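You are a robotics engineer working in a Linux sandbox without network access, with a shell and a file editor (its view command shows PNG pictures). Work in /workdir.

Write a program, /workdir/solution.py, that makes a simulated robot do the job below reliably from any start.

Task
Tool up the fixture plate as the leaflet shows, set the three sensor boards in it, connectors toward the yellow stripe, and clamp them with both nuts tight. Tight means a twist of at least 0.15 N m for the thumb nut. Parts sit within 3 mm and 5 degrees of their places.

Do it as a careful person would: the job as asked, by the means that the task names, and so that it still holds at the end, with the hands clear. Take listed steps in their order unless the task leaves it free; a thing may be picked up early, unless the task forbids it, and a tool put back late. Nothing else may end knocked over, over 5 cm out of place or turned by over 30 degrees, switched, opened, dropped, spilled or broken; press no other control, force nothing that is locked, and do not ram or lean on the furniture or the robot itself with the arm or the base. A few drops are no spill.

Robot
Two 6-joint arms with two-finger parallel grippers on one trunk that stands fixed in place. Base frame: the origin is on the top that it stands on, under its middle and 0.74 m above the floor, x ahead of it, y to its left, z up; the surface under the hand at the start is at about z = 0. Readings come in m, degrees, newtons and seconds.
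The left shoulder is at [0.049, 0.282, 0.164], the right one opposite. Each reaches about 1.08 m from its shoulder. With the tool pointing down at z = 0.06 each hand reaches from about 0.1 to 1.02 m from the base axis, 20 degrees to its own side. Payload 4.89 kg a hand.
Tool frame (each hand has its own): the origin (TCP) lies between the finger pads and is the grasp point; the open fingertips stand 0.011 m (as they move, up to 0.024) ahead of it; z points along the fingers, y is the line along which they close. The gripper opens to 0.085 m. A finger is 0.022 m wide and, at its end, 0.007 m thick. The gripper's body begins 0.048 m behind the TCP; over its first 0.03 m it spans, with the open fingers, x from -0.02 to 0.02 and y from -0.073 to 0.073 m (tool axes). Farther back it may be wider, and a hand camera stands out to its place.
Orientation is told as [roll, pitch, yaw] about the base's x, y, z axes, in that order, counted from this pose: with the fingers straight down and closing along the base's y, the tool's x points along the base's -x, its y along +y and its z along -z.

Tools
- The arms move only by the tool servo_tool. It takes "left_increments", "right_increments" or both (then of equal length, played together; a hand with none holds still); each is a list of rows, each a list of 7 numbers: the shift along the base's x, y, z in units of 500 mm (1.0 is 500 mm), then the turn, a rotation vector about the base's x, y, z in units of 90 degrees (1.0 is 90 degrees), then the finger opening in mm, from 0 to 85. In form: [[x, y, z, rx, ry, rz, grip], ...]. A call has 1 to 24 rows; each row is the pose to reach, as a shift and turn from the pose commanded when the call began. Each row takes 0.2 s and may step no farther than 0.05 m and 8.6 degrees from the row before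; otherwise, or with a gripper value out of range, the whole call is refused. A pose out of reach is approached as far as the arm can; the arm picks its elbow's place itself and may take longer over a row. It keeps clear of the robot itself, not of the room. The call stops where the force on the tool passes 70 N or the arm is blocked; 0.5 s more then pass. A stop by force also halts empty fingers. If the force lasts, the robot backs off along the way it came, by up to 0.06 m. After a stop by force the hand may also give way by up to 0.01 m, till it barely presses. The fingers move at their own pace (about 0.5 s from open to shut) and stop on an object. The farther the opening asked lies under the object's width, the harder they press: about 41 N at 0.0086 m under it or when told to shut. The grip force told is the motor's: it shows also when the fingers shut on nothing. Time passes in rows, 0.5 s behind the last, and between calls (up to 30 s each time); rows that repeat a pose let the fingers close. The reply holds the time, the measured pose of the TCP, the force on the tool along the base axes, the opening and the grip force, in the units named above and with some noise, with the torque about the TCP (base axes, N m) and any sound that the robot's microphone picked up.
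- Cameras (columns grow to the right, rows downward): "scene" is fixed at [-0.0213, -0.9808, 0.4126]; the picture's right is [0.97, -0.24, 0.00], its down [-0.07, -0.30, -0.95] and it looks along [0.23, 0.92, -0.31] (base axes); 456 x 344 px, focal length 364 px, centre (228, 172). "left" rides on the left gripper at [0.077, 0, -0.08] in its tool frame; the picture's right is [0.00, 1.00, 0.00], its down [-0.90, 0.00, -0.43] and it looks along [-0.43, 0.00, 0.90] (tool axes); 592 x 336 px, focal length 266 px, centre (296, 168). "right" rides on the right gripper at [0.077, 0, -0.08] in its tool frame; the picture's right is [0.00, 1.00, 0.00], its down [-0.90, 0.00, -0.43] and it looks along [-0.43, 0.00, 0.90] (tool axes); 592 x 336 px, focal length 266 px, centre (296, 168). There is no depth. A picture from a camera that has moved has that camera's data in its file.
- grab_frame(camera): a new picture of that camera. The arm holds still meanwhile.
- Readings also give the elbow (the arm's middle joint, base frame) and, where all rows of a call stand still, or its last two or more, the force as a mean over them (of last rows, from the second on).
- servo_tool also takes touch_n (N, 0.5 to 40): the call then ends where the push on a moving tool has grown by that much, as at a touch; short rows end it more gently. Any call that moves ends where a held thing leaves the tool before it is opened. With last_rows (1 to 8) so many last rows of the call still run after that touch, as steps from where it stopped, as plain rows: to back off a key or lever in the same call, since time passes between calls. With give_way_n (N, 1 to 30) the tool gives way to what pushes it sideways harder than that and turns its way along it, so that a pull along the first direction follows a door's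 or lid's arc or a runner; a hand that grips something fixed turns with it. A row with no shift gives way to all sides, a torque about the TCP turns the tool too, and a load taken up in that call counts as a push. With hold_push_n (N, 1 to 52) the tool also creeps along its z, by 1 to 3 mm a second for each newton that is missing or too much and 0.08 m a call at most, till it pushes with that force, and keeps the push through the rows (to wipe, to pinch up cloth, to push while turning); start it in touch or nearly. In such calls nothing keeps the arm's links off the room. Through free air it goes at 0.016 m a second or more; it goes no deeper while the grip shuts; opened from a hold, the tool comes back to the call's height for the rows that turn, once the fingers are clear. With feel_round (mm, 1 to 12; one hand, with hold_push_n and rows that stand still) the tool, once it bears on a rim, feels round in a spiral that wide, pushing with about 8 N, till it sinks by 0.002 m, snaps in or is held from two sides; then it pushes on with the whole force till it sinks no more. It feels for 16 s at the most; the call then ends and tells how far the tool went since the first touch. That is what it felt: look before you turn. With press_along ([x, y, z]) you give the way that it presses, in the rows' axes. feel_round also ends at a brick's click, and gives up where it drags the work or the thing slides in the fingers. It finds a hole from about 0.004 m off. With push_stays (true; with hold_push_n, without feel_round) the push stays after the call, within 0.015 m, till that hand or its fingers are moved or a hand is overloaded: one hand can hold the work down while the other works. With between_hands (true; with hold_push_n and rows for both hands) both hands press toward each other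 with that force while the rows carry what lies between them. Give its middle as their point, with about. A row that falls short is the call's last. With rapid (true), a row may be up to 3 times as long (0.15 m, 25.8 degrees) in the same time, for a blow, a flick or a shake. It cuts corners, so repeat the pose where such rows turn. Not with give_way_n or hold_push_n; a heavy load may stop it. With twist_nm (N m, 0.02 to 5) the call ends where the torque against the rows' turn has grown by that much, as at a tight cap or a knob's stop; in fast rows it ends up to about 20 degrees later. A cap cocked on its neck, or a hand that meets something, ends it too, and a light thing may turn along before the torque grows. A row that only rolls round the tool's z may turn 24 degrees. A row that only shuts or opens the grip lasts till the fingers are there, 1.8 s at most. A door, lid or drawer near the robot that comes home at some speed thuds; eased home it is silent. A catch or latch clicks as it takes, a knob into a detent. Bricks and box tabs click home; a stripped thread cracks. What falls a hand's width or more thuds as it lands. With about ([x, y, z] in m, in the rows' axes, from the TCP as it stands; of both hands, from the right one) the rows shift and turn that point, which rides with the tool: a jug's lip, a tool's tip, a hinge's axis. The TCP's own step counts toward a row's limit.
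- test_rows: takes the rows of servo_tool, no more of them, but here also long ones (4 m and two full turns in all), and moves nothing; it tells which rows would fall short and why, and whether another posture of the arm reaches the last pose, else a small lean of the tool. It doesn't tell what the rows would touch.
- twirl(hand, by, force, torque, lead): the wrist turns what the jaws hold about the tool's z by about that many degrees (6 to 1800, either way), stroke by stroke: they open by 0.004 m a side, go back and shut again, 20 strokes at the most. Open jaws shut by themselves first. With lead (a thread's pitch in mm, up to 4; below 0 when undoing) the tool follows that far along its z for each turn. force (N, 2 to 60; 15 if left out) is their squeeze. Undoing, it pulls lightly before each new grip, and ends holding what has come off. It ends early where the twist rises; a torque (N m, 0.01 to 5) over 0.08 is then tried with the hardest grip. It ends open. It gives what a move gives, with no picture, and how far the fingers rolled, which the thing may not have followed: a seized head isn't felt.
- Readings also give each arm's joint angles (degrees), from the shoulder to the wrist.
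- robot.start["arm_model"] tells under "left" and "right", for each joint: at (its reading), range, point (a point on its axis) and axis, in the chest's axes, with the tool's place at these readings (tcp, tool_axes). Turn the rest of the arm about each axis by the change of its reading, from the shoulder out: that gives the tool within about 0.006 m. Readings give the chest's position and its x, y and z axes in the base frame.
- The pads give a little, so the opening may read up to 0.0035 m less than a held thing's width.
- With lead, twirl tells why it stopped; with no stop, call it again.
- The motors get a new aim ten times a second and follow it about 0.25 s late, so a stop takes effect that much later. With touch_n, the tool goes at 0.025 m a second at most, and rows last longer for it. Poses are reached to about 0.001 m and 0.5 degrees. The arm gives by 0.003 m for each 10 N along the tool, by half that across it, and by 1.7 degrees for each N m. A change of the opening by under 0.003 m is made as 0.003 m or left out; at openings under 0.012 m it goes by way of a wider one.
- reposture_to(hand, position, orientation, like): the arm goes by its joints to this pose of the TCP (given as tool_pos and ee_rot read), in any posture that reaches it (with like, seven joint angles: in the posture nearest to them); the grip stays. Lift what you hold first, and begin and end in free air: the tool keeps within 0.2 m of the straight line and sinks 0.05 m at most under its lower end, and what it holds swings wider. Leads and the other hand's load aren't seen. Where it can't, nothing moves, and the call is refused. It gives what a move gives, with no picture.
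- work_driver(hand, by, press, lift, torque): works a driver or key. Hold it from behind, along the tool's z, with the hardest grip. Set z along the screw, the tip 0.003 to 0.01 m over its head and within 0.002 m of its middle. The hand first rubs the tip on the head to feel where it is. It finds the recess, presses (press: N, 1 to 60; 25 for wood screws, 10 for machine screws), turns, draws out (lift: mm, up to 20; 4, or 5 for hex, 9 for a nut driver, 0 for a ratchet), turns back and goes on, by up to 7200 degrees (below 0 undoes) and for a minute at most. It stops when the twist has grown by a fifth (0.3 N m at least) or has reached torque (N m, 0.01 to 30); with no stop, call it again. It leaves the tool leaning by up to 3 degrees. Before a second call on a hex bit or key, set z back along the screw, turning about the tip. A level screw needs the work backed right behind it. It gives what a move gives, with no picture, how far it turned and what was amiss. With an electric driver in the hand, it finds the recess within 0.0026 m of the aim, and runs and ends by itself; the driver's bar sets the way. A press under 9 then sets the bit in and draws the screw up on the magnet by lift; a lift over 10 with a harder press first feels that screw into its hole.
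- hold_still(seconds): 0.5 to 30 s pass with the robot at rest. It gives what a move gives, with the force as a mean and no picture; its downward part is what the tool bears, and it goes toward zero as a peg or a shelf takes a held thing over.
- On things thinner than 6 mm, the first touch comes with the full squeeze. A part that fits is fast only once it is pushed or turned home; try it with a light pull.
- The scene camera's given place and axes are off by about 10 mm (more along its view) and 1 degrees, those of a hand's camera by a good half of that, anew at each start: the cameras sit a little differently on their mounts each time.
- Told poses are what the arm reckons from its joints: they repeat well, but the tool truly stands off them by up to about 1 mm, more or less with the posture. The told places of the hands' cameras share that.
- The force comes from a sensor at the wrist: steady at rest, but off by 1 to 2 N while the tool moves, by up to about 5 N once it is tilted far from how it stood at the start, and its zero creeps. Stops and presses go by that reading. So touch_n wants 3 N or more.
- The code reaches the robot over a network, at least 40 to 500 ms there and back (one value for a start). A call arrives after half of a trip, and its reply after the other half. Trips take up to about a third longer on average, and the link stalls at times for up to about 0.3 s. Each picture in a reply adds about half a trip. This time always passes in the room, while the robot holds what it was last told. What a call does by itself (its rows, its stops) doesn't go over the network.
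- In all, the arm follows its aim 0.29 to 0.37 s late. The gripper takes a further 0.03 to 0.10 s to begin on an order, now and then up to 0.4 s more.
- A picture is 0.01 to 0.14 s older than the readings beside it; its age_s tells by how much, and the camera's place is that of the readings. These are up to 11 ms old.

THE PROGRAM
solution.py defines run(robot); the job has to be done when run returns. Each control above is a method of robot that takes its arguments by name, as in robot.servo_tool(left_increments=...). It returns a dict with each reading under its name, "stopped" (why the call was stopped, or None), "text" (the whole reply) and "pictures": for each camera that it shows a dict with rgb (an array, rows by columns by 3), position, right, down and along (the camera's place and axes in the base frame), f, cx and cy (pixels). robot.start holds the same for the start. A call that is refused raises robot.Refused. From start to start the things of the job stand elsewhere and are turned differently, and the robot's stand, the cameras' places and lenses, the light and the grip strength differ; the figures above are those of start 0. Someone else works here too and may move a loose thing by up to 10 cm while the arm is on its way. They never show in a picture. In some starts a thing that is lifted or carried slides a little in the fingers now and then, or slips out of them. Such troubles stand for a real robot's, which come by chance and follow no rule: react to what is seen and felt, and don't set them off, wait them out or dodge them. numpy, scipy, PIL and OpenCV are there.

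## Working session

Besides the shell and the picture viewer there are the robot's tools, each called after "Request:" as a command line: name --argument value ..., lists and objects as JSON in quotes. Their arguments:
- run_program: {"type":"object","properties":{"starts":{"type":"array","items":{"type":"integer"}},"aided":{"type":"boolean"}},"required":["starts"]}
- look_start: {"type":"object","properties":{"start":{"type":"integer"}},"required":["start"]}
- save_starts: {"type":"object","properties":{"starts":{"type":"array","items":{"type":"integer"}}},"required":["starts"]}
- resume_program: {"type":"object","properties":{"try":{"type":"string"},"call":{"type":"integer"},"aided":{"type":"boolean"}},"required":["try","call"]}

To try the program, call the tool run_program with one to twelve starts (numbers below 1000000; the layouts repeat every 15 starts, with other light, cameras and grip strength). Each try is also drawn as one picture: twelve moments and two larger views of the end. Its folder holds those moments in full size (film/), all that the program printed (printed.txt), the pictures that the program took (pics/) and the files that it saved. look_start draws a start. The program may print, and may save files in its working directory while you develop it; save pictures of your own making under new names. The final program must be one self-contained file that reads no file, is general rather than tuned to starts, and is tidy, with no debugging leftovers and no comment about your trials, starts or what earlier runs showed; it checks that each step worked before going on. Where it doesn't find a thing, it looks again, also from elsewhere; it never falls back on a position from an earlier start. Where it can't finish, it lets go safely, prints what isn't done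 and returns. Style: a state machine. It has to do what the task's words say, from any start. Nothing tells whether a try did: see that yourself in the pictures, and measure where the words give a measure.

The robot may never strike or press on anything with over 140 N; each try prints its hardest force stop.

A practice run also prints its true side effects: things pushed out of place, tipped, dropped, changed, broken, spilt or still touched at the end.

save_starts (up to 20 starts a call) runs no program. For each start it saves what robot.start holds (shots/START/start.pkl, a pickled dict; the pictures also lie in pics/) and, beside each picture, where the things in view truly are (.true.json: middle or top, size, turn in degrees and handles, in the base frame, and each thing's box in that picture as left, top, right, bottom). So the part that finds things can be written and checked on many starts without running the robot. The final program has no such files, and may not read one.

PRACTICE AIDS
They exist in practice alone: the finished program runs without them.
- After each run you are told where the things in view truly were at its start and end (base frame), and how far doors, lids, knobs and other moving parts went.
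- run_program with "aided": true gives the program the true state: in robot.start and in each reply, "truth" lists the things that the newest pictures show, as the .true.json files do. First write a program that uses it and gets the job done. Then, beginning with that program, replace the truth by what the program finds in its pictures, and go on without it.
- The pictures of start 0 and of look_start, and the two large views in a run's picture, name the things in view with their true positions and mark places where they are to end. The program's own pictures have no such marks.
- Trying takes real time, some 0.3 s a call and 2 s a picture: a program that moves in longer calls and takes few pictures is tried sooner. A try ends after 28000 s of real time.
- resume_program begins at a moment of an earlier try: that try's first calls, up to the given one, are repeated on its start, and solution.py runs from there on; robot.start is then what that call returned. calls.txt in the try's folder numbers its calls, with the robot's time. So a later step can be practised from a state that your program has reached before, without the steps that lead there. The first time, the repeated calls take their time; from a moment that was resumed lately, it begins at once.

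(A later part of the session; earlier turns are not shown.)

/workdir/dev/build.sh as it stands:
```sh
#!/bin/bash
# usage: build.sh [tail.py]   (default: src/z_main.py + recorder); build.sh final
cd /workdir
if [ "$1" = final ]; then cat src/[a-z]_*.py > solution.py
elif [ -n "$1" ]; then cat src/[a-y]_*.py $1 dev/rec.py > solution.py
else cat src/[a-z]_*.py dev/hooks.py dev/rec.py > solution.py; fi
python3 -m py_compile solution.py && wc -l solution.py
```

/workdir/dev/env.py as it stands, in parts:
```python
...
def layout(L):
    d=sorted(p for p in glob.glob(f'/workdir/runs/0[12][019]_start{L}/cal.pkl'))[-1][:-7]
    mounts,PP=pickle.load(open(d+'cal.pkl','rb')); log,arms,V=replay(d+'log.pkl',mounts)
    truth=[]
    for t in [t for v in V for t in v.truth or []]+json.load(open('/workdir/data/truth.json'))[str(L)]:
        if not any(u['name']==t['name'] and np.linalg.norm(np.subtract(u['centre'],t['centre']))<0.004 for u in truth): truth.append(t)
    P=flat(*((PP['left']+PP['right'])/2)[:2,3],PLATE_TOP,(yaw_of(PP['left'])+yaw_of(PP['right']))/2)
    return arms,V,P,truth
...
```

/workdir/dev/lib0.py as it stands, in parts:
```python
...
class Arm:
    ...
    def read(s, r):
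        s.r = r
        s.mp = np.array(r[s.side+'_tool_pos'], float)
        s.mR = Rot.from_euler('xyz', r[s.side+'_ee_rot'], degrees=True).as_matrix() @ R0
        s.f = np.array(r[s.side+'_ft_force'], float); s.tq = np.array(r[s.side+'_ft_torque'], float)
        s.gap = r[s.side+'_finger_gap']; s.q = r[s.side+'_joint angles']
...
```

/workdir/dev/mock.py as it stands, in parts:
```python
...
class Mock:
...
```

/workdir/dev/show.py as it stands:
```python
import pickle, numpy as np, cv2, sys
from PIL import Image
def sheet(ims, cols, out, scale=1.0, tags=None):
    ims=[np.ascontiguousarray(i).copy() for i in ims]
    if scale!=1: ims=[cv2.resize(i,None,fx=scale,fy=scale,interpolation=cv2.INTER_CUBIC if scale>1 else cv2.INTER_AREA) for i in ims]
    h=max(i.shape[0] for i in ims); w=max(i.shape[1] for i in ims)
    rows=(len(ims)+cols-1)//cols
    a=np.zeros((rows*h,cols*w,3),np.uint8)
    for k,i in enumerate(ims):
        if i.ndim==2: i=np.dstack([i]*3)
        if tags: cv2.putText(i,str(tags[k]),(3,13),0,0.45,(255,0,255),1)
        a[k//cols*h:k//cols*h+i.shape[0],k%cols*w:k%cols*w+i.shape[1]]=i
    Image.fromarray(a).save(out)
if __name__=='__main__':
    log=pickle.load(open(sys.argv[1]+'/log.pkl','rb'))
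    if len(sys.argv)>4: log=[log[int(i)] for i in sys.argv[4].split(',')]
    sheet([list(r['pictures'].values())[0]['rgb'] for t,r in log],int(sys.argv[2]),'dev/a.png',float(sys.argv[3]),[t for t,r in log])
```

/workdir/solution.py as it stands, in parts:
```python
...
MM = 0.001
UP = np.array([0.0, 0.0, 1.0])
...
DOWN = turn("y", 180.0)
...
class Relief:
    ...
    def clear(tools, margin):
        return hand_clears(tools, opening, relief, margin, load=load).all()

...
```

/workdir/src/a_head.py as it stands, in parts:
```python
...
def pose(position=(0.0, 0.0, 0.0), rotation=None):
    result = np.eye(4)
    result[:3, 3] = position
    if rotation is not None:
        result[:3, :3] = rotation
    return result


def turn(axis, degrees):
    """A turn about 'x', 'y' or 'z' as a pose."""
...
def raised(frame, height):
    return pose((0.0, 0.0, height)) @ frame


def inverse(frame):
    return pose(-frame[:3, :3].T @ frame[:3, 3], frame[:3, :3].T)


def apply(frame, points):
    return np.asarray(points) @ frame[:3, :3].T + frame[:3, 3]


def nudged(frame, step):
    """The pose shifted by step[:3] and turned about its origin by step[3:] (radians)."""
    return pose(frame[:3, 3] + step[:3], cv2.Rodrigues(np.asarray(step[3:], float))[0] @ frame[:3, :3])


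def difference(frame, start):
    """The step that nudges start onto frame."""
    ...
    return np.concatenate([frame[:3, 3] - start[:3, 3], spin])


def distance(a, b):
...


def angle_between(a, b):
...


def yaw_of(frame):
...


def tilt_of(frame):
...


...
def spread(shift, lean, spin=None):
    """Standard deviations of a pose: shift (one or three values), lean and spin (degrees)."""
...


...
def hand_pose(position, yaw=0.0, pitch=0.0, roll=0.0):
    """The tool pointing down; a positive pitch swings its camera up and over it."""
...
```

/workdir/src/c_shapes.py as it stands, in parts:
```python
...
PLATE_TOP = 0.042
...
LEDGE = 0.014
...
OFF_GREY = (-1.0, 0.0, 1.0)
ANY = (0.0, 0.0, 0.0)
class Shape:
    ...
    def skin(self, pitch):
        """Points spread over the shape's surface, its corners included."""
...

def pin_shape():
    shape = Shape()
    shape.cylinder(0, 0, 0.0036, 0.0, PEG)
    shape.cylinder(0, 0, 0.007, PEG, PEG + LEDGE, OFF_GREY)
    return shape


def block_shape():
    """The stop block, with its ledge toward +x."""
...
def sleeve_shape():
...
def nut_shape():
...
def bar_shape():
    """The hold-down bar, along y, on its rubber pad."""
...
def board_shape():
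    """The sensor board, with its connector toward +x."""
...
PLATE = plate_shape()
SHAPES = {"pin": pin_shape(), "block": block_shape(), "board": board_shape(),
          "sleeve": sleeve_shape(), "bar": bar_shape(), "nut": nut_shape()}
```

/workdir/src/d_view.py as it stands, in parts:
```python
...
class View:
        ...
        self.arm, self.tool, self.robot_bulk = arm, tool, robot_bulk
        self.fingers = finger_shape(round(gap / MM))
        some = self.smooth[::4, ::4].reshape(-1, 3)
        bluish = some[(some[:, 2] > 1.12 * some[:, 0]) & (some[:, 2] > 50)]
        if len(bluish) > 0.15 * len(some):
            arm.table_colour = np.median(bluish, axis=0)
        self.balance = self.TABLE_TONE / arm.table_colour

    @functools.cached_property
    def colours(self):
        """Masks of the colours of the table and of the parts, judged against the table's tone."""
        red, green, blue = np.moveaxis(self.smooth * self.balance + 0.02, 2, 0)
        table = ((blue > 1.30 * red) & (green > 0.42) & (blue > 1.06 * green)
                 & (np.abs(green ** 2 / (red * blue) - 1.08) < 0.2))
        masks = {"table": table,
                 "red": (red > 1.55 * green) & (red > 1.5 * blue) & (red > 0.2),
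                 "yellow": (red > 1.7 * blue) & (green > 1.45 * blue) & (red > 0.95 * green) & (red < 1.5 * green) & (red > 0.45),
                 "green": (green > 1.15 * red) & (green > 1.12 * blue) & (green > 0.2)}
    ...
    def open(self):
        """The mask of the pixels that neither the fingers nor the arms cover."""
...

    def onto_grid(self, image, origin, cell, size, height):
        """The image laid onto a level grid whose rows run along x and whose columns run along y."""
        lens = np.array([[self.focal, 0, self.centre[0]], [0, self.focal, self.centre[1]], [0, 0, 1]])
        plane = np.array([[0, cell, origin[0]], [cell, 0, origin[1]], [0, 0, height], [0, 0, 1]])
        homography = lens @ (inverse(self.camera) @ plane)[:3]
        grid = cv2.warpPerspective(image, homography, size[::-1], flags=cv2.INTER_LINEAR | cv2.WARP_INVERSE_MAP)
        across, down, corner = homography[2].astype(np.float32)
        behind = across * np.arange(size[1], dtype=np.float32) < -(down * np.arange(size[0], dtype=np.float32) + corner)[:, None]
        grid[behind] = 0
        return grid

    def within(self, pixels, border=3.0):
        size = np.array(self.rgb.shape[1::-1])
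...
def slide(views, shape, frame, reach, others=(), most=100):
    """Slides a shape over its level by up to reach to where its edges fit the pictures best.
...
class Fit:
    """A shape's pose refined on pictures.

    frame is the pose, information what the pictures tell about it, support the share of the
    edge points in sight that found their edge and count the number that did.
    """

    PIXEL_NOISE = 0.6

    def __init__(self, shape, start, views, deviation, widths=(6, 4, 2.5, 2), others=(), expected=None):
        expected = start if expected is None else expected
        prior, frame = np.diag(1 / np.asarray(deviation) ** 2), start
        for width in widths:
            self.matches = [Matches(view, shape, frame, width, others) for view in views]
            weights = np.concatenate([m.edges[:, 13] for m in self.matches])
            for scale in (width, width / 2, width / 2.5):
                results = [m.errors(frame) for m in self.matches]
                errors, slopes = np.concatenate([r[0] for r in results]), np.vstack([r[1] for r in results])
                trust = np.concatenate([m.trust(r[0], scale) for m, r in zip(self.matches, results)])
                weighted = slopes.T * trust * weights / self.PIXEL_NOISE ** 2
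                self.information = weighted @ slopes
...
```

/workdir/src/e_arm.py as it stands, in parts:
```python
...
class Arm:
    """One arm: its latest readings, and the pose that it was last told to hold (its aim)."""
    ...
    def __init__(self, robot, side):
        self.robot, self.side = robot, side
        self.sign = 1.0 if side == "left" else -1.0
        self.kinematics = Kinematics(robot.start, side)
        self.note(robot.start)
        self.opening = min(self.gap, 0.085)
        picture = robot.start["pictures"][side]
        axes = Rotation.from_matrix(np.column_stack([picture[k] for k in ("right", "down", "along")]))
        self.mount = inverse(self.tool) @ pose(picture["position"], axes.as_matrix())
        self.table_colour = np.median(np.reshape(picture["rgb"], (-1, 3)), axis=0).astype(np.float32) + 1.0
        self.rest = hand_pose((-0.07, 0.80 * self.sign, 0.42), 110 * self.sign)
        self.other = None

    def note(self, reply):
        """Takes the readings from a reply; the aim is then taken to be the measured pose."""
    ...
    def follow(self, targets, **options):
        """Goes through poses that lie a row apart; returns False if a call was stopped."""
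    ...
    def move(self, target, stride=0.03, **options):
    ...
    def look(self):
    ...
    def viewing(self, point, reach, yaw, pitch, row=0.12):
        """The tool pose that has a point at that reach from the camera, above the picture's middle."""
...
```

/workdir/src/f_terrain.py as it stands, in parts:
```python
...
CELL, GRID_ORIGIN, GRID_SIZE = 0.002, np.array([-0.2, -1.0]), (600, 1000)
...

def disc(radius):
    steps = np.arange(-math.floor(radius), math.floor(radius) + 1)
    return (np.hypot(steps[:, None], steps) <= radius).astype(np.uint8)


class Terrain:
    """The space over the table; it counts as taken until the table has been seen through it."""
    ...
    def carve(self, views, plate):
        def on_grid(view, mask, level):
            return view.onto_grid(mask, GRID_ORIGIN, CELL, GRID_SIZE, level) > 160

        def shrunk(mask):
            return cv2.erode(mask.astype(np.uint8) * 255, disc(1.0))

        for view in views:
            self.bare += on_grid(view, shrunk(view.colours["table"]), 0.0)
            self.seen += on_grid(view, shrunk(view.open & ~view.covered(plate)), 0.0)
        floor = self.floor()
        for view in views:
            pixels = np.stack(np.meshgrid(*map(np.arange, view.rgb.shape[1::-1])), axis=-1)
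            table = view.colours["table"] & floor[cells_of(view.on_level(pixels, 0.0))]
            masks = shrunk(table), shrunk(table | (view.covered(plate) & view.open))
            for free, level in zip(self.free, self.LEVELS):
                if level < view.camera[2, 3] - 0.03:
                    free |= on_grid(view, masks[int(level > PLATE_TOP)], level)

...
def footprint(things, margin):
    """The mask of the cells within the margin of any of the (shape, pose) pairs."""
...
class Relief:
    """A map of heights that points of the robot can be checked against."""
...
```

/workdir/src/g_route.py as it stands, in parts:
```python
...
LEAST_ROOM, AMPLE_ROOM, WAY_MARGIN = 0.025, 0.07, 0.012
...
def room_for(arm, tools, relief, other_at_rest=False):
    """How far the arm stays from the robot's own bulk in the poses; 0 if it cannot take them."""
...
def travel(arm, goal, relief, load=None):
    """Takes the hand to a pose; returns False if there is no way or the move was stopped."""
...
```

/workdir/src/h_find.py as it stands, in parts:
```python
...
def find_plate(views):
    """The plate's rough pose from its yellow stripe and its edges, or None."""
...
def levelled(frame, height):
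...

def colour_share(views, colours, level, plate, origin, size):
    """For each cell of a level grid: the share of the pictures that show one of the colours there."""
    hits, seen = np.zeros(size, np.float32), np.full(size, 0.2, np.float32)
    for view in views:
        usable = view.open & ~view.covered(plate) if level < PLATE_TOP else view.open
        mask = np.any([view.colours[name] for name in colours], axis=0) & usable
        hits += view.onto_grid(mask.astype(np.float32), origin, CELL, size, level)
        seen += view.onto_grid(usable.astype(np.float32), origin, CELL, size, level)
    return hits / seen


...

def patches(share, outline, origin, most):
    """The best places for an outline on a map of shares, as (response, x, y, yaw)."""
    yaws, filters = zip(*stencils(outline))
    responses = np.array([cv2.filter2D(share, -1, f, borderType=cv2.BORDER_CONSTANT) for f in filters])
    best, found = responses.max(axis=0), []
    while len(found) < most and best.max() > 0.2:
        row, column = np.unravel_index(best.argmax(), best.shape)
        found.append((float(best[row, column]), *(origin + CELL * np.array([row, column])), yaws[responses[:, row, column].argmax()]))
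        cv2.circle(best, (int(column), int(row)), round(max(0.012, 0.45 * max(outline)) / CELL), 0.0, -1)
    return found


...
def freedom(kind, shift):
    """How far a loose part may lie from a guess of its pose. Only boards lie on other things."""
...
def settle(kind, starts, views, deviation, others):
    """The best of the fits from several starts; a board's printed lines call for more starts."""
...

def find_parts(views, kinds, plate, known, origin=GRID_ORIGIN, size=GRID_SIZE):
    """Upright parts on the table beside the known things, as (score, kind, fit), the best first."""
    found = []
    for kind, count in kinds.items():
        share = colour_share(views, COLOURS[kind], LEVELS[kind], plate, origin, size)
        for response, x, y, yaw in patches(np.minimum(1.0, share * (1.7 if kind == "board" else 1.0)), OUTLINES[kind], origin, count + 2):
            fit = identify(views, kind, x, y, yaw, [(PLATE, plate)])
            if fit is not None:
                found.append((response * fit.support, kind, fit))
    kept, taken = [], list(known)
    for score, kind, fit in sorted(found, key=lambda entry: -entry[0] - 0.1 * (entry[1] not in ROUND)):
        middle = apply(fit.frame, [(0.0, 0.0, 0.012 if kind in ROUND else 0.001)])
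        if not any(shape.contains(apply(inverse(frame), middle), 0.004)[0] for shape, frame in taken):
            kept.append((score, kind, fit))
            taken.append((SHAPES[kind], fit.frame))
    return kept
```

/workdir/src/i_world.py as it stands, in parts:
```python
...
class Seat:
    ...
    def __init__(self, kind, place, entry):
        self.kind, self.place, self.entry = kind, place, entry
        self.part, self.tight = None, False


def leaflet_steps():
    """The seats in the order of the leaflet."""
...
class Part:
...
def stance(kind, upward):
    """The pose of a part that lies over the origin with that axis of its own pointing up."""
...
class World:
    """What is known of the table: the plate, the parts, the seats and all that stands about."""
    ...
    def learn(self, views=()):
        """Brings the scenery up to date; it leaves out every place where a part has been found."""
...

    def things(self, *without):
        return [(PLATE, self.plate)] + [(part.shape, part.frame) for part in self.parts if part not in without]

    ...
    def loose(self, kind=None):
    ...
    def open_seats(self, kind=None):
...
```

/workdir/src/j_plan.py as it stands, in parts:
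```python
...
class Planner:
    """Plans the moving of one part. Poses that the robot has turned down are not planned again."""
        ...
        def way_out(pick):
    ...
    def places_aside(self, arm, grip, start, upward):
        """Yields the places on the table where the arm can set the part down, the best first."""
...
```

View /workdir/dev/a.png

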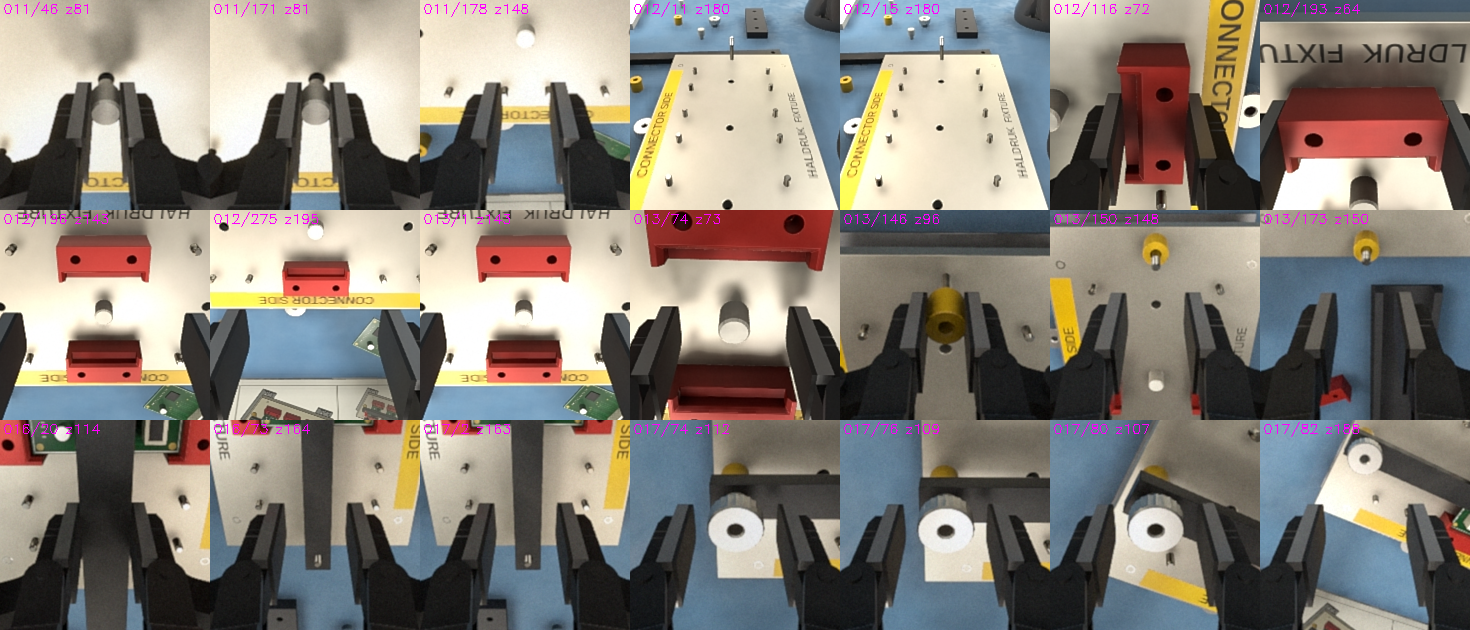

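```bash
cd /workdir && cat > dev/sub.py <<'E'
def sub(p,a,b):
    p='/workdir/src/'+[f for f in __import__('os').listdir('/workdir/src') if f.startswith(p)][0]
    s=open(p).read(); assert s.count(a)==1,(p,a,s.count(a)); open(p,'w').write(s.replace(a,b))
E
python3 - <<'E'
exec(open('/workdir/dev/sub.py').read())
sub('e','hand_pose((-0.07, 0.80 * self.sign, 0.42), 110 * self.sign)','hand_pose((-0.28, 0.68 * self.sign, 0.42), 140 * self.sign)')
sub('c','''def pin_shape():
''','''def pin_shape(cue):
''')
sub('c','PEG + LEDGE, OFF_GREY)','PEG + LEDGE, cue)')
sub('c','''SHAPES = {"pin": pin_shape(), "block": block_shape(), "board": board_shape(),
          "sleeve": sleeve_shape(), "bar": bar_shape(), "nut": nut_shape()}
''','''SHAPES = {"pin": pin_shape(OFF_GREY), "block": block_shape(), "board": board_shape(),
          "sleeve": sleeve_shape(), "bar": bar_shape(), "nut": nut_shape()}
SHAPES_OVER_PLATE = {**SHAPES, "pin": pin_shape(ANY)}
''')
sub('d','''    frame is the pose, information what the pictures tell about it, support the share of the
    edge points in sight that found their edge and count the number that did.
    """

    PIXEL_NOISE = 0.6

    def __init__(self, shape, start, views, deviation, widths=(6, 4, 2.5, 2), others=(), expected=None):
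        expected = start if expected is None else expected
        prior, frame = np.diag(1 / np.asarray(deviation) ** 2), start
''','''    The deviation tells how far the pose may lie from the expected one, in the base's axes or
    in those of a pivot. frame is the pose, information what the pictures tell about it, support
    the share of the edge points in sight that found their edge and count the number that did.
    """

    PIXEL_NOISE = 0.6

    def __init__(self, shape, start, views, deviation, widths=(6, 4, 2.5, 2), others=(), expected=None, pivot=None):
        expected = start if expected is None else expected
        pivot = pose(expected[:3, 3]) if pivot is None else pivot
        at_pivot = np.kron(np.eye(2), pivot[:3, :3].T)
        at_pivot[:3, 3:] = pivot[:3, :3].T @ np.cross(np.eye(3), pivot[:3, 3] - expected[:3, 3]).T
        prior, frame = at_pivot.T @ np.diag(1 / np.asarray(deviation) ** 2) @ at_pivot, start
''')
sub('d','''    @functools.cached_property
    def colours(self):''','''    def forget(self):
        """Drops what was worked out from the camera's place on the hand."""
        for name in ("colours", "open"):
            self.__dict__.pop(name, None)

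    @functools.cached_property
    def colours(self):''')
sub('h','''def colour_share(views, colours, level, plate, origin, size):
    """For each cell of a level grid: the share of the pictures that show one of the colours there."""
    hits, seen = np.zeros(size, np.float32), np.full(size, 0.2, np.float32)
''','''def colour_share(views, colours, level, plate):
    """For each cell of the grid: the share of the pictures that show one of the colours there."""
    hits, seen = np.zeros(GRID_SIZE, np.float32), np.full(GRID_SIZE, 0.2, np.float32)
''')
sub('h','''        hits += view.onto_grid(mask.astype(np.float32), origin, CELL, size, level)
        seen += view.onto_grid(usable.astype(np.float32), origin, CELL, size, level)
''','''        hits += on_grid(view, mask.astype(np.float32), level)
        seen += on_grid(view, usable.astype(np.float32), level)
''')
sub('h','def patches(share, outline, origin, most):','def patches(share, outline, area, most):')
sub('h','best, found = responses.max(axis=0), []','best, found = responses.max(axis=0) * area, []')
sub('h','*(origin + CELL','*(GRID_ORIGIN + CELL')
sub('h','''def find_parts(views, kinds, plate, known, origin=GRID_ORIGIN, size=GRID_SIZE):
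    """Upright parts on the table beside the known things, as (score, kind, fit), the best first."""
''','''def find_parts(views, kinds, plate, known, area):
    """Upright parts in an area of the table beside the known things, as (score, kind, fit), the best first."""
''')
sub('h','LEVELS[kind], plate, origin, size)','LEVELS[kind], plate)')
sub('h','OUTLINES[kind], origin, count + 2)','OUTLINES[kind], area, count + 2)')
sub('d','''    def onto_grid(self, image, origin, cell, size, height):
        """The image laid onto a level grid whose rows run along x and whose columns run along y."""
        lens = np.array([[self.focal, 0, self.centre[0]], [0, self.focal, self.centre[1]], [0, 0, 1]])
        plane = np.array([[0, cell, origin[0]], [cell, 0, origin[1]], [0, 0, height], [0, 0, 1]])
        homography = lens @ (inverse(self.camera) @ plane)[:3]
        grid = cv2.warpPerspective(image, homography, size[::-1], flags=cv2.INTER_LINEAR | cv2.WARP_INVERSE_MAP)
        across, down, corner = homography[2].astype(np.float32)
        behind = across * np.arange(size[1], dtype=np.float32) < -(down * np.arange(size[0], dtype=np.float32) + corner)[:, None]
        grid[behind] = 0
        return grid

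''','')
sub('f','''def disc(radius):''','''def on_grid(view, image, height):
    """A view's image laid onto the level grid, whose rows run along x and whose columns run along y."""
    lens = np.array([[view.focal, 0, view.centre[0]], [0, view.focal, view.centre[1]], [0, 0, 1]])
    plane = np.array([[0, CELL, GRID_ORIGIN[0]], [CELL, 0, GRID_ORIGIN[1]], [0, 0, height], [0, 0, 1]])
    homography = lens @ (inverse(view.camera) @ plane)[:3]
    grid = cv2.warpPerspective(image, homography, GRID_SIZE[::-1], flags=cv2.INTER_LINEAR | cv2.WARP_INVERSE_MAP)
    across, down, corner = homography[2].astype(np.float32)
    rows, columns = (np.arange(count, dtype=np.float32) for count in GRID_SIZE)
    grid[across * columns < -(down * rows + corner)[:, None]] = 0
    return grid


def disc(radius):''')
sub('f','''        def on_grid(view, mask, level):
            return view.onto_grid(mask, GRID_ORIGIN, CELL, GRID_SIZE, level) > 160

''','''        def under(view, mask, level):
            return on_grid(view, mask, level) > 160

''')
sub('f','self.bare += on_grid(','self.bare += under(')
sub('f','self.seen += on_grid(','self.seen += under(')
sub('f','free |= on_grid(','free |= under(')
sub('i','''    def things(self, *without):''','''    def table(self):
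        """The mask of the table's top, with the narrow things that lie on it."""
        floor = cv2.morphologyEx(self.terrain.floor().astype(np.uint8), cv2.MORPH_OPEN, disc(4))
        return cv2.dilate(floor, disc(0.04 / CELL)).astype(bool)

    def things(self, *without):''')
E
cat > src/k_see.py <<'E'


# --------------------------------------------------------------------------------------
# Measuring one part from near by
# --------------------------------------------------------------------------------------

CONVINCING = 0.55


def measure_loose(world, part, views):
    """The pose of a part that lies at about its known place, or None if it does not show there."""
    others, best = world.things(part), None
    if part.kind == "board":
        start = slide(views, part.shape, part.frame, 0.006, others)[1]
        best = settle("board", [start, part.frame], views, freedom("board", 0.004), others)
        if abs(best.frame[2, 3]) > 0.003 or tilt_of(best.frame) > 3.0:
            return best.frame if best.support > 0.8 * CONVINCING else None
    lying = part.frame if best is None else levelled(best.frame, 0.0)
    spins = (0,) if part.kind in ROUND or best is not None else (-1, 0, 1) if part.kind == "bar" else (-4, 0, 4)
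    start = max((slide(views, part.shape, lying @ turn("z", spin), 0.006, others) for spin in spins), key=lambda found: found[0])[1]
    best = Fit(part.shape, start, views, spread((0.004, 0.004, 0.1 * MM), 0.05, 0.05 if part.kind in ROUND else 6.0), (4, 3, 2, 1.5), others)
    return best.frame if best.support > CONVINCING * (0.8 if part.kind == "board" else 1.0) else None


def measure_plate(world, plate, view, load):
    """The plate's pose as this view has it, which takes out the arm's error in that posture."""
    deviation = spread((0.7 * MM, 0.7 * MM, 0.15 * MM), 0.04, 0.15)
    return levelled(Fit(PLATE, plate, [view], deviation, (4, 3, 2), world.things(load[0])[1:] + [load[1]]).frame, PLATE_TOP)


def measure_held(part, held, view, height_known=False):
    """A part's pose in the tool's axes.

    One picture cannot tell a shift along the tool's x from a slide along its z. A small offset
    is taken as the former; a large one as the latter, unless a touch has told the height.
    """
    def fit(x, z, pitch, starts):
        deviation = np.append(np.array([x, 0.1, z]) * MM, np.radians([0.1, pitch, 0.3]))
        return max((Fit(SHAPES_OVER_PLATE[part.kind], view.tool @ pose(start) @ held, [view], deviation, (5, 3, 2, 1.5),
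                        expected=view.tool @ held, pivot=view.tool) for start in starts), key=lambda found: found.support)

    steps = np.arange(-0.006, 0.0091, 0.003)
    if height_known:
        best = fit(3.0, 0.3, 2.0, [(step, 0, 0) for step in steps[:-1]])
    else:
        best, slid = fit(0.8, 0.4, 0.5, [(0, 0, 0)]), fit(0.5, 5.0, 3.0, [(0, 0, step) for step in steps])
        if slid.support > best.support + 0.1 or abs((inverse(view.tool) @ slid.frame - held)[2, 3]) > 0.002:
            best = slid
    return inverse(view.tool) @ best.frame if best.support > 0.4 else held


def sits(world, part, place, view):
    """Whether a view shows the part in that place."""
    shape, others = SHAPES_OVER_PLATE[part.kind], world.things(part)
    deviation = spread((0.7 * MM, 0.7 * MM, 0.005), 2.0, 0.05 if part.kind in ROUND else 2.0)
    best = max((Fit(shape, raised(place, height), [view], deviation, (4, 3, 2, 1.5), others, place) for height in (0.0, 0.004, 0.008)),
               key=lambda fit: fit.support)
    return best.support > 0.4 and distance(best.frame, place) < 0.003 and angle_between(best.frame, place) < 4.0
E
cat > src/z_main.py <<'E'


# --------------------------------------------------------------------------------------
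# The job
# --------------------------------------------------------------------------------------

# Where the camera goes to survey the table: x, y toward the arm's own side, z, yaw and pitch.
SURVEY = ((0.20, 0.80, 0.48, 60, 25), (0.52, 0.58, 0.50, 0, 25), (0.61, 0.33, 0.45, 0, 22), (0.71, 0.08, 0.50, -90, 25),
          (0.50, 0.00, 0.50, 0, 25), (0.50, 0.28, 0.48, 0, 25), (0.28, 0.00, 0.46, 0, 25), (0.22, -0.10, 0.44, 0, 40),
          (0.28, 0.28, 0.48, 0, 25), (0.33, 0.60, 0.48, 0, 25))
# From where it views the plate to find its own place on the hand: reach, yaw and pitch.
CALIBRATION = ((0.30, 0, 20), (0.24, 0, -5), (0.26, -80, 0), (0.26, -150, 15), (0.26, -80, 25), (0.26, 70, 10),
               (0.33, -40, 10), (0.33, 30, 25))
WIDE = 0.085
TALLEST_LOOSE_PART = 0.025
MOST_SETBACKS = 14
NUT_PITCH_MM, NUT_TORQUE = 1.0, 0.3


class Job:
    """The state machine: each state is a method that returns the next state, or None at the end."""

    def __init__(self, robot):
        self.robot = robot
        self.arms = [Arm(robot, "left"), Arm(robot, "right")]
        self.arms[0].other, self.arms[1].other = self.arms[1], self.arms[0]
        self.arm = self.arms[0]
        self.world, self.views, self.plates = None, [], {}
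        self.pick, self.goal, self.held = None, None, None
        self.refused, self.setbacks, self.last_seen = [], 0, None

    def run(self):
        state = self.survey
        while state is not None:
            try:
                state = state()
            except (self.robot.Refused, np.linalg.LinAlgError) as error:
                self.setback(f"{state.__name__} failed: {error}")
                state = None if state == self.finish else self.recover

    # ---- helpers -----------------------------------------------------------------------

    def setback(self, reason):
        self.setbacks += 1
        print(reason)

    def relief(self, *without):
        if self.world is None:
            return Relief(np.full(GRID_SIZE, Terrain.TALLEST, np.float32))
        return self.world.relief(*without, lowest=TALLEST_LOOSE_PART)

    def rest(self, arm):
        return distance(arm.aim, arm.rest) < 0.01 or travel(arm, arm.rest, self.relief())

    def go(self, arm, goal, opening=WIDE):
        """Takes an empty hand to a pose, with the other arm out of its way."""
        if room_for(arm, [goal], self.relief(), other_at_rest=True) < LEAST_ROOM or not self.rest(arm.other):
            return False
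        self.arm, arm.opening = arm, opening
        return travel(arm, goal, self.relief())

    def tour(self, shift):
        views = []
        for arm in self.arms:
            for x, y, z, yaw, pitch in SURVEY:
                if self.go(arm, arm.viewing((x - shift, (y + shift) * arm.sign, z), 0.0, yaw * arm.sign, pitch)):
                    views.append(arm.look())
        return views

    def look_around(self, point, reach, count, yaw=0.0, pitch=5.0):
        """Views of a point from several sides."""
        views = []
        for arm, more in itertools.product((self.arm, self.arm.other), (0, 180, 90, -90, 45, -135, -45, 135)):
            if len(views) < count and self.go(arm, arm.viewing(point, reach, yaw + more, pitch)):
                views.append(arm.look())
        return views

    def holding(self):
        return self.held is not None and -0.005 < self.arm.gap - self.pick.grip.width < 0.003

    def lower(self, target, force, stride=0.0025):
        """Moves the hand down to a pose, but no farther than until it presses on something."""
        arm, unloaded = self.arm, self.arm.force[2]
        for _ in range(3):
            if arm.move(target, stride, touch_n=force) or arm.force[2] - unloaded > 0.3 * force:
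                return

    def let_go(self, opening):
        self.held, self.arm.opening = None, opening
        self.arm.follow([raised(self.arm.aim, 0.5 * MM)] * 4)
        self.arm.move(raised(self.arm.aim, HOVER), 0.015)

    def lose(self, part):
        self.world.parts.remove(part)
        self.last_seen = part.middle
        return self.choose

    def add(self, found):
        """Takes the best of the sighted parts, as many as are missing."""
        for score, kind, fit in found:
            if score > 0.2 and len(self.world.loose(kind)) < len(self.world.open_seats(kind)):
                self.world.parts.append(Part(kind, fit.frame))

    def missing(self):
        counts = collections.Counter(seat.kind for seat in self.world.open_seats())
        return counts - collections.Counter(part.kind for part in self.world.loose())

    # ---- states: getting to know the table -----------------------------------------------

    def survey(self):
        self.views += self.tour(0.04 * self.setbacks)
        plate = find_plate(self.views)
        if plate is None:
            self.setback("The fixture plate was not seen.")
            return self.survey if self.setbacks < 3 else self.finish
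        self.world = World(plate)
        self.world.learn(self.views)
        return self.calibrate

    def calibrate(self):
        for arm in (self.arm, self.arm.other):
            views = []
            for reach, yaw, pitch in CALIBRATION:
                if arm not in self.plates and self.go(arm, arm.viewing(self.world.plate[:3, 3], reach + 0.03 * self.setbacks, yaw * arm.sign, pitch)):
                    views.append(arm.look())
                    if len(views) >= 6 or (reach, yaw, pitch) == CALIBRATION[-1]:
                        plate = calibrate(arm, views, self.world.plate)
                        if plate is not None:
                            self.plates[arm] = levelled(plate, PLATE_TOP)
                            self.views += views
        if len(self.plates) == len(self.arms):
            return self.take_stock
        self.setback("A camera's place on its hand could not be measured.")
        return self.calibrate if self.setbacks < 3 else self.finish

    def take_stock(self):
        first, second = self.plates.values()
        self.world = world = World(nudged(first, difference(second, first) / 2))
        views, self.views, self.setbacks = self.views, [], 0
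        for view in views:
            view.forget()
        world.learn(views)
        self.add(find_parts(views, self.missing(), world.plate, [], world.table()))
        world.learn()
        return self.choose

    def search(self):
        """Looks for a missing part, first where one was last seen and then all over the table."""
        world, kind = self.world, self.world.open_seats()[0].kind
        area = world.table()
        if self.last_seen is None:
            self.setback(f"Looking all over the table for a {kind}.")
            views = self.tour(0.01 * (self.setbacks % 5))
        else:
            views = self.look_around(self.last_seen, 0.38 if kind == "bar" else 0.30, 4, pitch=15.0)
            area &= footprint([(SHAPES["pin"], pose(self.last_seen))], 0.14)
        self.last_seen = None
        self.add(find_parts(views, self.missing(), world.plate, world.things()[1:], area))
        world.learn(views)
        return self.choose

    def inspect(self):
        """Measures the chosen part, and the room around it, from several sides."""
        part = self.pick.part
        views = self.look_around(part.middle, 0.24, *((2, yaw_of(part.frame), 25.0) if part.kind == "bar" else (3, yaw_of(part.frame), 0.0)))
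        frame = measure_loose(self.world, part, views) if views else part.frame
        if frame is None:
            self.setback(f"A {part.kind} is not where it was.")
            return self.lose(part)
        part.frame, part.inspected = frame, True
        self.world.learn(views)
        return self.choose

    # ---- states: moving a part -----------------------------------------------------------

    def choose(self):
        world = self.world
        if not world.open_seats():
            return self.retighten
        if self.setbacks > MOST_SETBACKS:
            return self.finish
        parts, arms = world.loose(world.open_seats()[0].kind), (self.arm, self.arm.other)
        if not parts or (self.last_seen is not None and self.missing()):
            return self.search
        planners = [Planner(world, part, self.refused) for part in parts]
        for method in (Planner.to_seat, Planner.aside):
            plans = [plan for planner in planners if (plan := method(planner, arms))]
            if plans:
                _, self.pick, self.goal = min(plans, key=lambda plan: plan[0])
                part = self.pick.part
                doubtful = part.kind == "bar" or self.goal.seat is None or (part.kind == "board" and part.frame[2, 3] > 0.005)
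                self.arm = self.pick.arm
                return self.inspect if doubtful and not part.inspected else self.approach
        for part in parts:
            if not part.inspected:
                self.pick = Pick(self.arm, part, *[None] * 5)
                return self.inspect
        print(f"No way was found to take the next {parts[0].kind}.")
        return self.finish

    def approach(self):
        pick, part = self.pick, self.pick.part
        tool = pick.frame @ pick.grip.tool
        if not self.go(pick.arm, pose(HOVER * part.up) @ tool, pick.opening):
            self.refused.append((pick.arm, tool))
            self.setback(f"The {pick.arm.side} hand did not get to a {part.kind}.")
            return self.choose
        frame = measure_loose(self.world, part, [self.arm.look()])
        if frame is None:
            part.inspected = False
            self.setback(f"A {part.kind} does not show under the hand.")
            return self.inspect
        shift, part.frame = frame @ inverse(part.frame), frame
        self.pick = pick._replace(frame=shift @ pick.frame)
        return self.grasp if distance(shift @ tool, tool) < 0.004 and angle_between(shift @ tool, tool) < 5.0 else self.choose

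    def grasp(self):
        arm, pick, part = self.arm, self.pick, self.pick.part
        tool = pick.frame @ pick.grip.tool
        arm.move(pose(0.6 * HOVER * part.up) @ tool, 0.01)
        self.lower(tool, 7.0, 0.004)
        if distance(arm.tool, tool) < 0.003:
            arm.grip(0.0)
            self.held = inverse(pick.grip.tool)
            if self.holding():
                return self.carry
        self.setback(f"A {part.kind} was not gripped.")
        self.let_go(pick.opening)
        part.inspected = False
        return self.inspect

    def carry(self):
        arm, pick, part = self.arm, self.pick, self.pick.part
        start, load = arm.aim, apply(self.held, part.shape.skin(0.008))
        if pick.way_out.any():
            arm.move(pose(pick.way_out + MM * UP) @ arm.aim, 0.004)
        arm.move(pose(0.015 * part.up) @ arm.aim, 0.008)
        planner = Planner(self.world, part, self.refused)
        more = (planner.seats(arm, pick.grip, start) if self.goal.seat else
                planner.places_aside(arm, pick.grip, start, Part(part.kind, self.goal.frame).upward))
        for self.goal in itertools.chain([self.goal], itertools.islice(more, 6)):
            tool = self.goal.frame @ pick.grip.tool
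            if not self.holding():
                return self.dropped
            if travel(arm, raised(tool, 0.012 + (self.goal.seat.entry if self.goal.seat else 0.0)), self.relief(part), load):
                return self.dropped if not self.holding() else self.insert if self.goal.seat else self.set_down
            self.refused.append((arm, tool))
        self.setback(f"No way was found to carry a {part.kind}.")
        return self.recover

    def insert(self):
        arm, part, seat = self.arm, self.pick.part, self.goal.seat
        twin = inverse(self.world.plate) @ self.goal.frame
        view = arm.look()
        for attempt in range(4):
            self.held = measure_held(part, self.held, view, height_known=attempt > 0)
            place = measure_plate(self.world, self.plates[arm], view, (part, (part.shape, view.tool @ self.held))) @ twin
            target = place @ inverse(self.held)
            if attempt:
                arm.move(raised(arm.aim, target[2, 3] + seat.entry + 0.010 - arm.aim[2, 3]), 0.01)
            arm.move(raised(target, seat.entry + 0.003), 0.005)
            self.lower(raised(target, -0.006), 5.0 if part.kind == "board" else 8.0)
            if not self.holding():
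                return self.dropped
            self.goal = self.goal._replace(frame=place)
            if part.kind == "nut":
                return self.screw_down
            height = arm.tool[2, 3] - target[2, 3]
            if abs(height) < 0.002:
                return self.release
            view = arm.look()
            if height < seat.entry + 0.002 and sits(self.world, part, place, view):
                return self.release
            self.held = pose((0.0, 0.0, height - seat.entry)) @ self.held
            print(f"A {part.kind} stopped {height / MM:.1f} mm above its seat.")
        self.setback(f"A {part.kind} did not go into its seat.")
        arm.move(raised(arm.aim, 0.012), 0.01)
        return self.recover

    def release(self):
        self.let_go(self.goal.opening)
        return self.verify

    def twirl(self):
        """Turns the nut under the hand until it is tight; returns whether it got so."""
        for _ in range(3):
            self.arm.note(self.robot.twirl(hand=self.arm.side, by=1800, force=15, torque=NUT_TORQUE, lead=NUT_PITCH_MM))
            if self.arm.stopped:
                return "twist" in self.arm.stopped
        return False

    def screw_down(self):
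        self.goal.seat.tight = self.twirl()
        self.goal.seat.hand = self.arm, self.goal.frame @ self.pick.grip.tool
        return self.release

    def verify(self):
        part, seat = self.pick.part, self.goal.seat
        part.frame = self.goal.frame
        if (sits(self.world, part, part.frame, self.arm.look())
                or any(sits(self.world, part, part.frame, view) for view in self.look_around(part.middle, 0.18, 2, 90.0))):
            part.seat, seat.part, self.setbacks = seat, part, 0
            print(f"A {part.kind} is in its seat.")
            return self.choose
        self.setback(f"A {part.kind} is not in its seat.")
        return self.lose(part)

    def set_down(self):
        arm, part = self.arm, self.pick.part
        self.setbacks += 1
        self.lower(raised(self.goal.frame @ self.pick.grip.tool, -0.004), 4.0, 0.002)
        self.let_go(self.goal.opening)
        part.frame, part.inspected = self.goal.frame, False
        return self.choose

    def dropped(self):
        part = self.pick.part
        self.setback(f"A {part.kind} slipped out of the fingers.")
        part.frame = levelled(self.arm.tool @ self.held, 0.0)
        self.let_go(self.arm.gap)
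        return self.lose(part)

    def recover(self):
        """Sets down what the hand holds, to begin afresh."""
        if self.world is None or len(self.plates) < len(self.arms):
            return self.finish
        if self.held is None:
            return self.choose
        arm, part, grip = self.arm, self.pick.part, self.pick.grip
        load, upward = apply(self.held, part.shape.skin(0.008)), Part(part.kind, arm.tool @ self.held).upward
        goals = Planner(self.world, part, self.refused).places_aside(arm, grip, arm.tool, upward)
        for self.goal in itertools.islice(goals, 10):
            if self.holding() and travel(arm, raised(self.goal.frame @ grip.tool, 0.012), self.relief(part), load):
                return self.set_down
        if not self.holding():
            return self.dropped
        self.goal = Goal(levelled(arm.tool @ self.held, 0.0) @ stance(part.kind, upward), None, self.pick.opening, 0.0)
        return self.set_down

    # ---- states: the end -----------------------------------------------------------------

    def retighten(self):
        """The second nut may have drawn the bar away from the first, so both are tried again."""
        for seat in self.world.seats:
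            if seat.kind == "nut":
                arm, tool = seat.hand
                seat.tight = False
                if self.go(arm, raised(tool, HOVER), seat.part.shape.skin(0.02)[:, 0].max() * 2 + 0.010):
                    self.lower(tool, 7.0, 0.004)
                    seat.tight = distance(arm.tool, tool) < 0.003 and self.twirl()
                    self.let_go(0.035)
        return self.finish

    def finish(self):
        for arm in (self.arm, self.arm.other):
            self.rest(arm)
        seats = leaflet_steps() if self.world is None else self.world.seats
        undone = collections.Counter(f"{seat.kind} not set" if seat.part is None else "nut not tight"
                                     for seat in seats if seat.part is None or (seat.kind == "nut" and not seat.tight))
        print("Not done: " + ", ".join(f"{count} x {what}" for what, count in undone.items()) if undone else "The job is done.")


def run(robot):
    Job(robot).run()
E
cat > dev/hooks.py <<'E'

import time as _time, pickle as _pickle
np.set_printoptions(precision=2,suppress=True,linewidth=200)
def fmt(T): return '(%.1f %.1f %.1f|y%.1f t%.1f)'%(*(T[:3,3]*1000),yaw_of(T),tilt_of(T))
def _d(a,b):
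    d=difference(a,b); return '[%.1f %.1f %.1f|%.1f %.1f %.1f]'%(*(d[:3]*1000),*np.degrees(d[3:]))
_TR=open('trace.txt','w'); _JOB=[]
def _n():
    return len(getattr(_JOB[0].robot,'log',[])) if _JOB else 0
def trace(*a): print(_n(),*a,file=_TR,flush=True)
_print=print
def print(*a,**k):
    if 'file' not in k:
        _print('##',_n(),*a,file=_TR,flush=True)
        if 'is in its seat' in str(a[0]): return
        a=(_n(),)+a
    _print(*a,**k)
def _state(name):
    f=getattr(Job,name)
    @functools.wraps(f)
    def g(self):
        if not _JOB: _JOB.append(self)
        t=_time.process_time(); r=f(self); t=_time.process_time()-t; s=''
        if name=='choose' and r.__name__ in('approach','inspect') and self.pick.grip:
            p,q=self.pick,self.goal; s='%s %s %s w%d o%d lean%d c%d+%d -> %s %s'%(p.part.kind,fmt(p.part.frame),p.arm.side,p.grip.width*1000,p.opening*1000,tilt_of(p.frame@p.grip.tool@DOWN),p.cost,q.cost,'SEAT' if q.seat else 'ASIDE',fmt(q.frame))
            if not q.seat and r.__name__=='approach': _print(_n(),s)
        if name in('grasp','carry','insert','screw_down','set_down'): s='gap %.1f F %s %s'%(self.arm.gap*1000,self.arm.force,self.arm.stopped or '')
        if name in('take_stock','search'): s=' '.join('%s%s'%(p.kind,fmt(p.frame)) for p in self.world.loose())
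        if name=='take_stock': _pickle.dump(({a.side:a.mount for a in self.arms},{a.side:p for a,p in self.plates.items()}),open('cal.pkl','wb'))
        trace(name,'%.1fs'%t if t>1 else '',s); return r
    setattr(Job,name,g)
for _k in 'survey calibrate take_stock search inspect choose approach grasp carry insert release screw_down verify set_down dropped recover retighten finish'.split(): _state(_k)
_FITS=[]
_fi=Fit.__init__
def _fit_init(self,*a,**k):
    _fi(self,*a,**k); _FITS.append((self.support,self.count,self.frame)); del _FITS[:-40]
Fit.__init__=_fit_init
def _sup(frame=None):
    c=[f for f in _FITS if frame is not None and np.allclose(f[2],frame,atol=1e-7)] or _FITS
    f=max(c,key=lambda f:f[0]); return 'sup %.2f n %d'%f[:2]
def _wrapf(name,show):
    f=globals()[name]
    def g(*a,**k):
        _FITS.clear(); r=f(*a,**k); trace('   ',name,show(r,*a,**k)); return r
    globals()[name]=g
_wrapf('measure_loose',lambda r,w,p,v:'%d views %s %s'%(len(v),_sup(r),'NONE' if r is None else _d(r,p.frame)))
_wrapf('measure_plate',lambda r,w,p,v,l:'%s %s'%(_sup(),_d(r,p)))
_wrapf('measure_held',lambda r,p,h,v,height_known=False:'%s %s'%(_sup(v.tool@r),_d(r,h)))
_wrapf('sits',lambda r,w,p,pl,v:'%s %s %s'%(r,_sup(),_d(max(_FITS,key=lambda f:f[0])[2],pl)))
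_lower=Job.lower
def _low(self,target,*a,**k):
    r=_lower(self,target,*a,**k); trace('    lower',_d(self.arm.tool,target),self.arm.force,(self.arm.stopped or '')[:30]); return r
Job.lower=_low
E
cat > dev/rerun.py <<'E'
"""Feeds a logged run's replies to the current code: python3 dev/rerun.py runs/X [last call]"""
import sys,pickle,os,glob,numpy as np
d=os.path.abspath(sorted(glob.glob('/workdir/runs/'+sys.argv[1]+'*'))[0]); LOG=pickle.load(open(d+'/log.pkl','rb')); os.chdir('/tmp')
exec(open('/workdir/dev/env.py').read()); exec(compile(open('/workdir/src/z_main.py').read(),'z_main','exec')); exec(compile(open('/workdir/dev/hooks.py').read(),'hooks','exec'))
class Done(Exception): pass
class Player:
    class Refused(Exception): pass
    def __init__(s,last): s.start=LOG[0][2]; s.log=[LOG[0]]; s.last=last
    def __getattr__(s,name):
        def call(**kw):
            if len(s.log)>=min(s.last,len(LOG)): raise Done('end')
            n,k,r=LOG[len(s.log)]
            if n!=name or set(k)!=set(kw): raise Done('diverged at %d: %s vs logged %s'%(len(s.log),name,n))
            s.log.append(LOG[len(s.log)])
            if 'refused' in r: raise s.Refused(r['refused'])
            return r
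        return call
job=Job(Player(int(sys.argv[2]) if len(sys.argv)>2 else 10**9))
try: job.run()
except Done as e: _print(e)
E
sed -i 's/self.part, self.tight = None, False/self.part, self.hand, self.tight = None, None, False/' src/i_world.py
dev/build.sh && cat > /tmp/s.py <<'E'
exec(open('/workdir/dev/env.py').read()); exec(open('/workdir/src/z_main.py').read())
from mock import Mock
for L in (0,3,9):
    arms,V,P,truth=layout(L); m=Mock(globals(),L); j=Job(m); t=time.time()
    for a in j.arms: a.mount=arms[a.side].mount
    print(len(j.tour(0)),m.n,time.time()-t)
    j.world=World(P); j.world.learn(V[:16])
    for a in j.arms: print([j.go(a,a.viewing(P[:3,3],r,y*a.sign,p)) for r,y,p in CALIBRATION])
    j.plates={a:P for a in j.arms}; j.views=V; t=time.time(); j.take_stock(); print(len(j.world.parts),time.time()-t); print(j.choose())
E
python3 /tmp/s.py
```

```text
2011 solution.py
18 25 1.96651029586792
[True, True, True, True, True, True, True, True]
[True, True, True, True, True, True, True, True]
17 12.515649318695068
<bound method Job.approach of <__main__.Job object at 0x7fad9a7b2120>>
18 24 1.9243602752685547
[True, True, True, True, True, True, True, True]
[True, True, True, True, True, True, True, True]
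17 13.209731101989746
<bound method Job.approach of <__main__.Job object at 0x7fad9a5607d0>>
18 25 1.9433727264404297
[True, True, True, True, True, True, True, True]
[True, True, True, True, True, True, True, True]
17 13.851473569869995
<bound method Job.approach of <__main__.Job object at 0x7fad9a5611d0>>
```

Request:
run_program --starts '[0]' --aided true

```text
start 0: the program ran to its end; ended at 1868 s after 652 calls; force stops 0; side effects: none; picture: runs/022_start0/film.png
truly, at the start (base frame, m): stop block middle [0.369, 0.203, 0.011], turned 153.0 degrees; sensor board middle [0.287, 0.456, 0.006], turned -47.0 degrees; support pin middle [0.37, -0.32, 0.012], turned 98.0 degrees; stop block middle [0.54, 0.203, 0.011], turned 36.0 degrees; stop block middle [0.452, 0.247, 0.011], turned 107.0 degrees; support pin middle [0.441, -0.493, 0.012], turned 16.0 degrees; stop block middle [0.356, 0.31, 0.011], turned 25.0 degrees; stop block middle [0.46, 0.388, 0.011], turned -97.0 degrees; sensor board middle [0.479, 0.054, 0.006], turned -29.0 degrees; hold-down bar middle [0.369, -0.235, 0.008], turned 3.0 degrees; spacer sleeve middle [0.431, -0.393, 0.01], turned 115.0 degrees; spacer sleeve middle [0.45, -0.156, 0.01], turned 66.0 degrees; thumb nut middle [0.347, -0.382, 0.01], turned -109.0 degrees; thumb nut middle [0.408, -0.064, 0.01], turned 159.0 degrees; leaflet middle [0.639, -0.078, 0.133], turned -89.0 degrees; black antistatic tote middle [0.61, 0.39, 0.028], turned -90.0 degrees
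truly, at the end (base frame, m): stop block middle [0.352, 0.042, 0.053], turned 90.0 degrees; sensor board middle [0.306, -0.122, 0.062], turned -90.0 degrees; stop block middle [0.258, -0.04, 0.053], turned -90.0 degrees; sensor board middle [0.304, 0.042, 0.062], turned -90.0 degrees; stop block middle [0.258, 0.042, 0.053], turned -90.0 degrees; stop block middle [0.258, -0.122, 0.053], turned -90.0 degrees; sensor board middle [0.305, -0.04, 0.062], turned -90.0 degrees; hold-down bar middle [0.306, -0.04, 0.066], turned -90.0 degrees; spacer sleeve middle [0.305, -0.177, 0.052], turned 162.0 degrees; spacer sleeve middle [0.305, 0.097, 0.052], turned 82.0 degrees; thumb nut middle [0.305, 0.097, 0.083], turned -122.0 degrees
91 A pin stopped 7.0 mm above its seat.
119 A pin stopped 7.1 mm above its seat.
137 pin (59.4 -295.0 -0.0|y0.0 t0.0) left w14 o24 lean30 c42+4 -> ASIDE (150.0 -100.0 0.0|y-90.0 t0.0)
162 A pin stopped 7.9 mm above its seat.
288 board (478.9 54.0 0.0|y60.8 t0.0) right w11 o20 lean0 c21+2 -> ASIDE (450.0 180.0 0.0|y75.0 t0.0)
326 board (178.1 77.3 0.0|y-68.6 t0.0) right w11 o20 lean0 c21+3 -> ASIDE (140.0 100.0 0.0|y-90.0 t0.0)
374 board (286.8 454.9 0.2|y42.8 t0.0) left w32 o42 lean14 c37+3 -> ASIDE (390.0 300.0 0.0|y0.0 t0.0)
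396 No way was found to carry a board.
396 A board slipped out of the fingers.
413 Looking all over the table for a board.
490 A sleeve stopped 37.0 mm above its seat.
496 A sleeve stopped 27.1 mm above its seat.
502 A sleeve stopped 39.1 mm above its seat.
508 A sleeve stopped 41.0 mm above its seat.
508 A sleeve did not go into its seat.
604 nut (407.6 -64.4 -0.0|y-0.0 t0.0) left w25 o35 lean0 c31+3 -> ASIDE (430.0 -230.0 0.0|y-15.0 t0.0)
653 The job is done.
```

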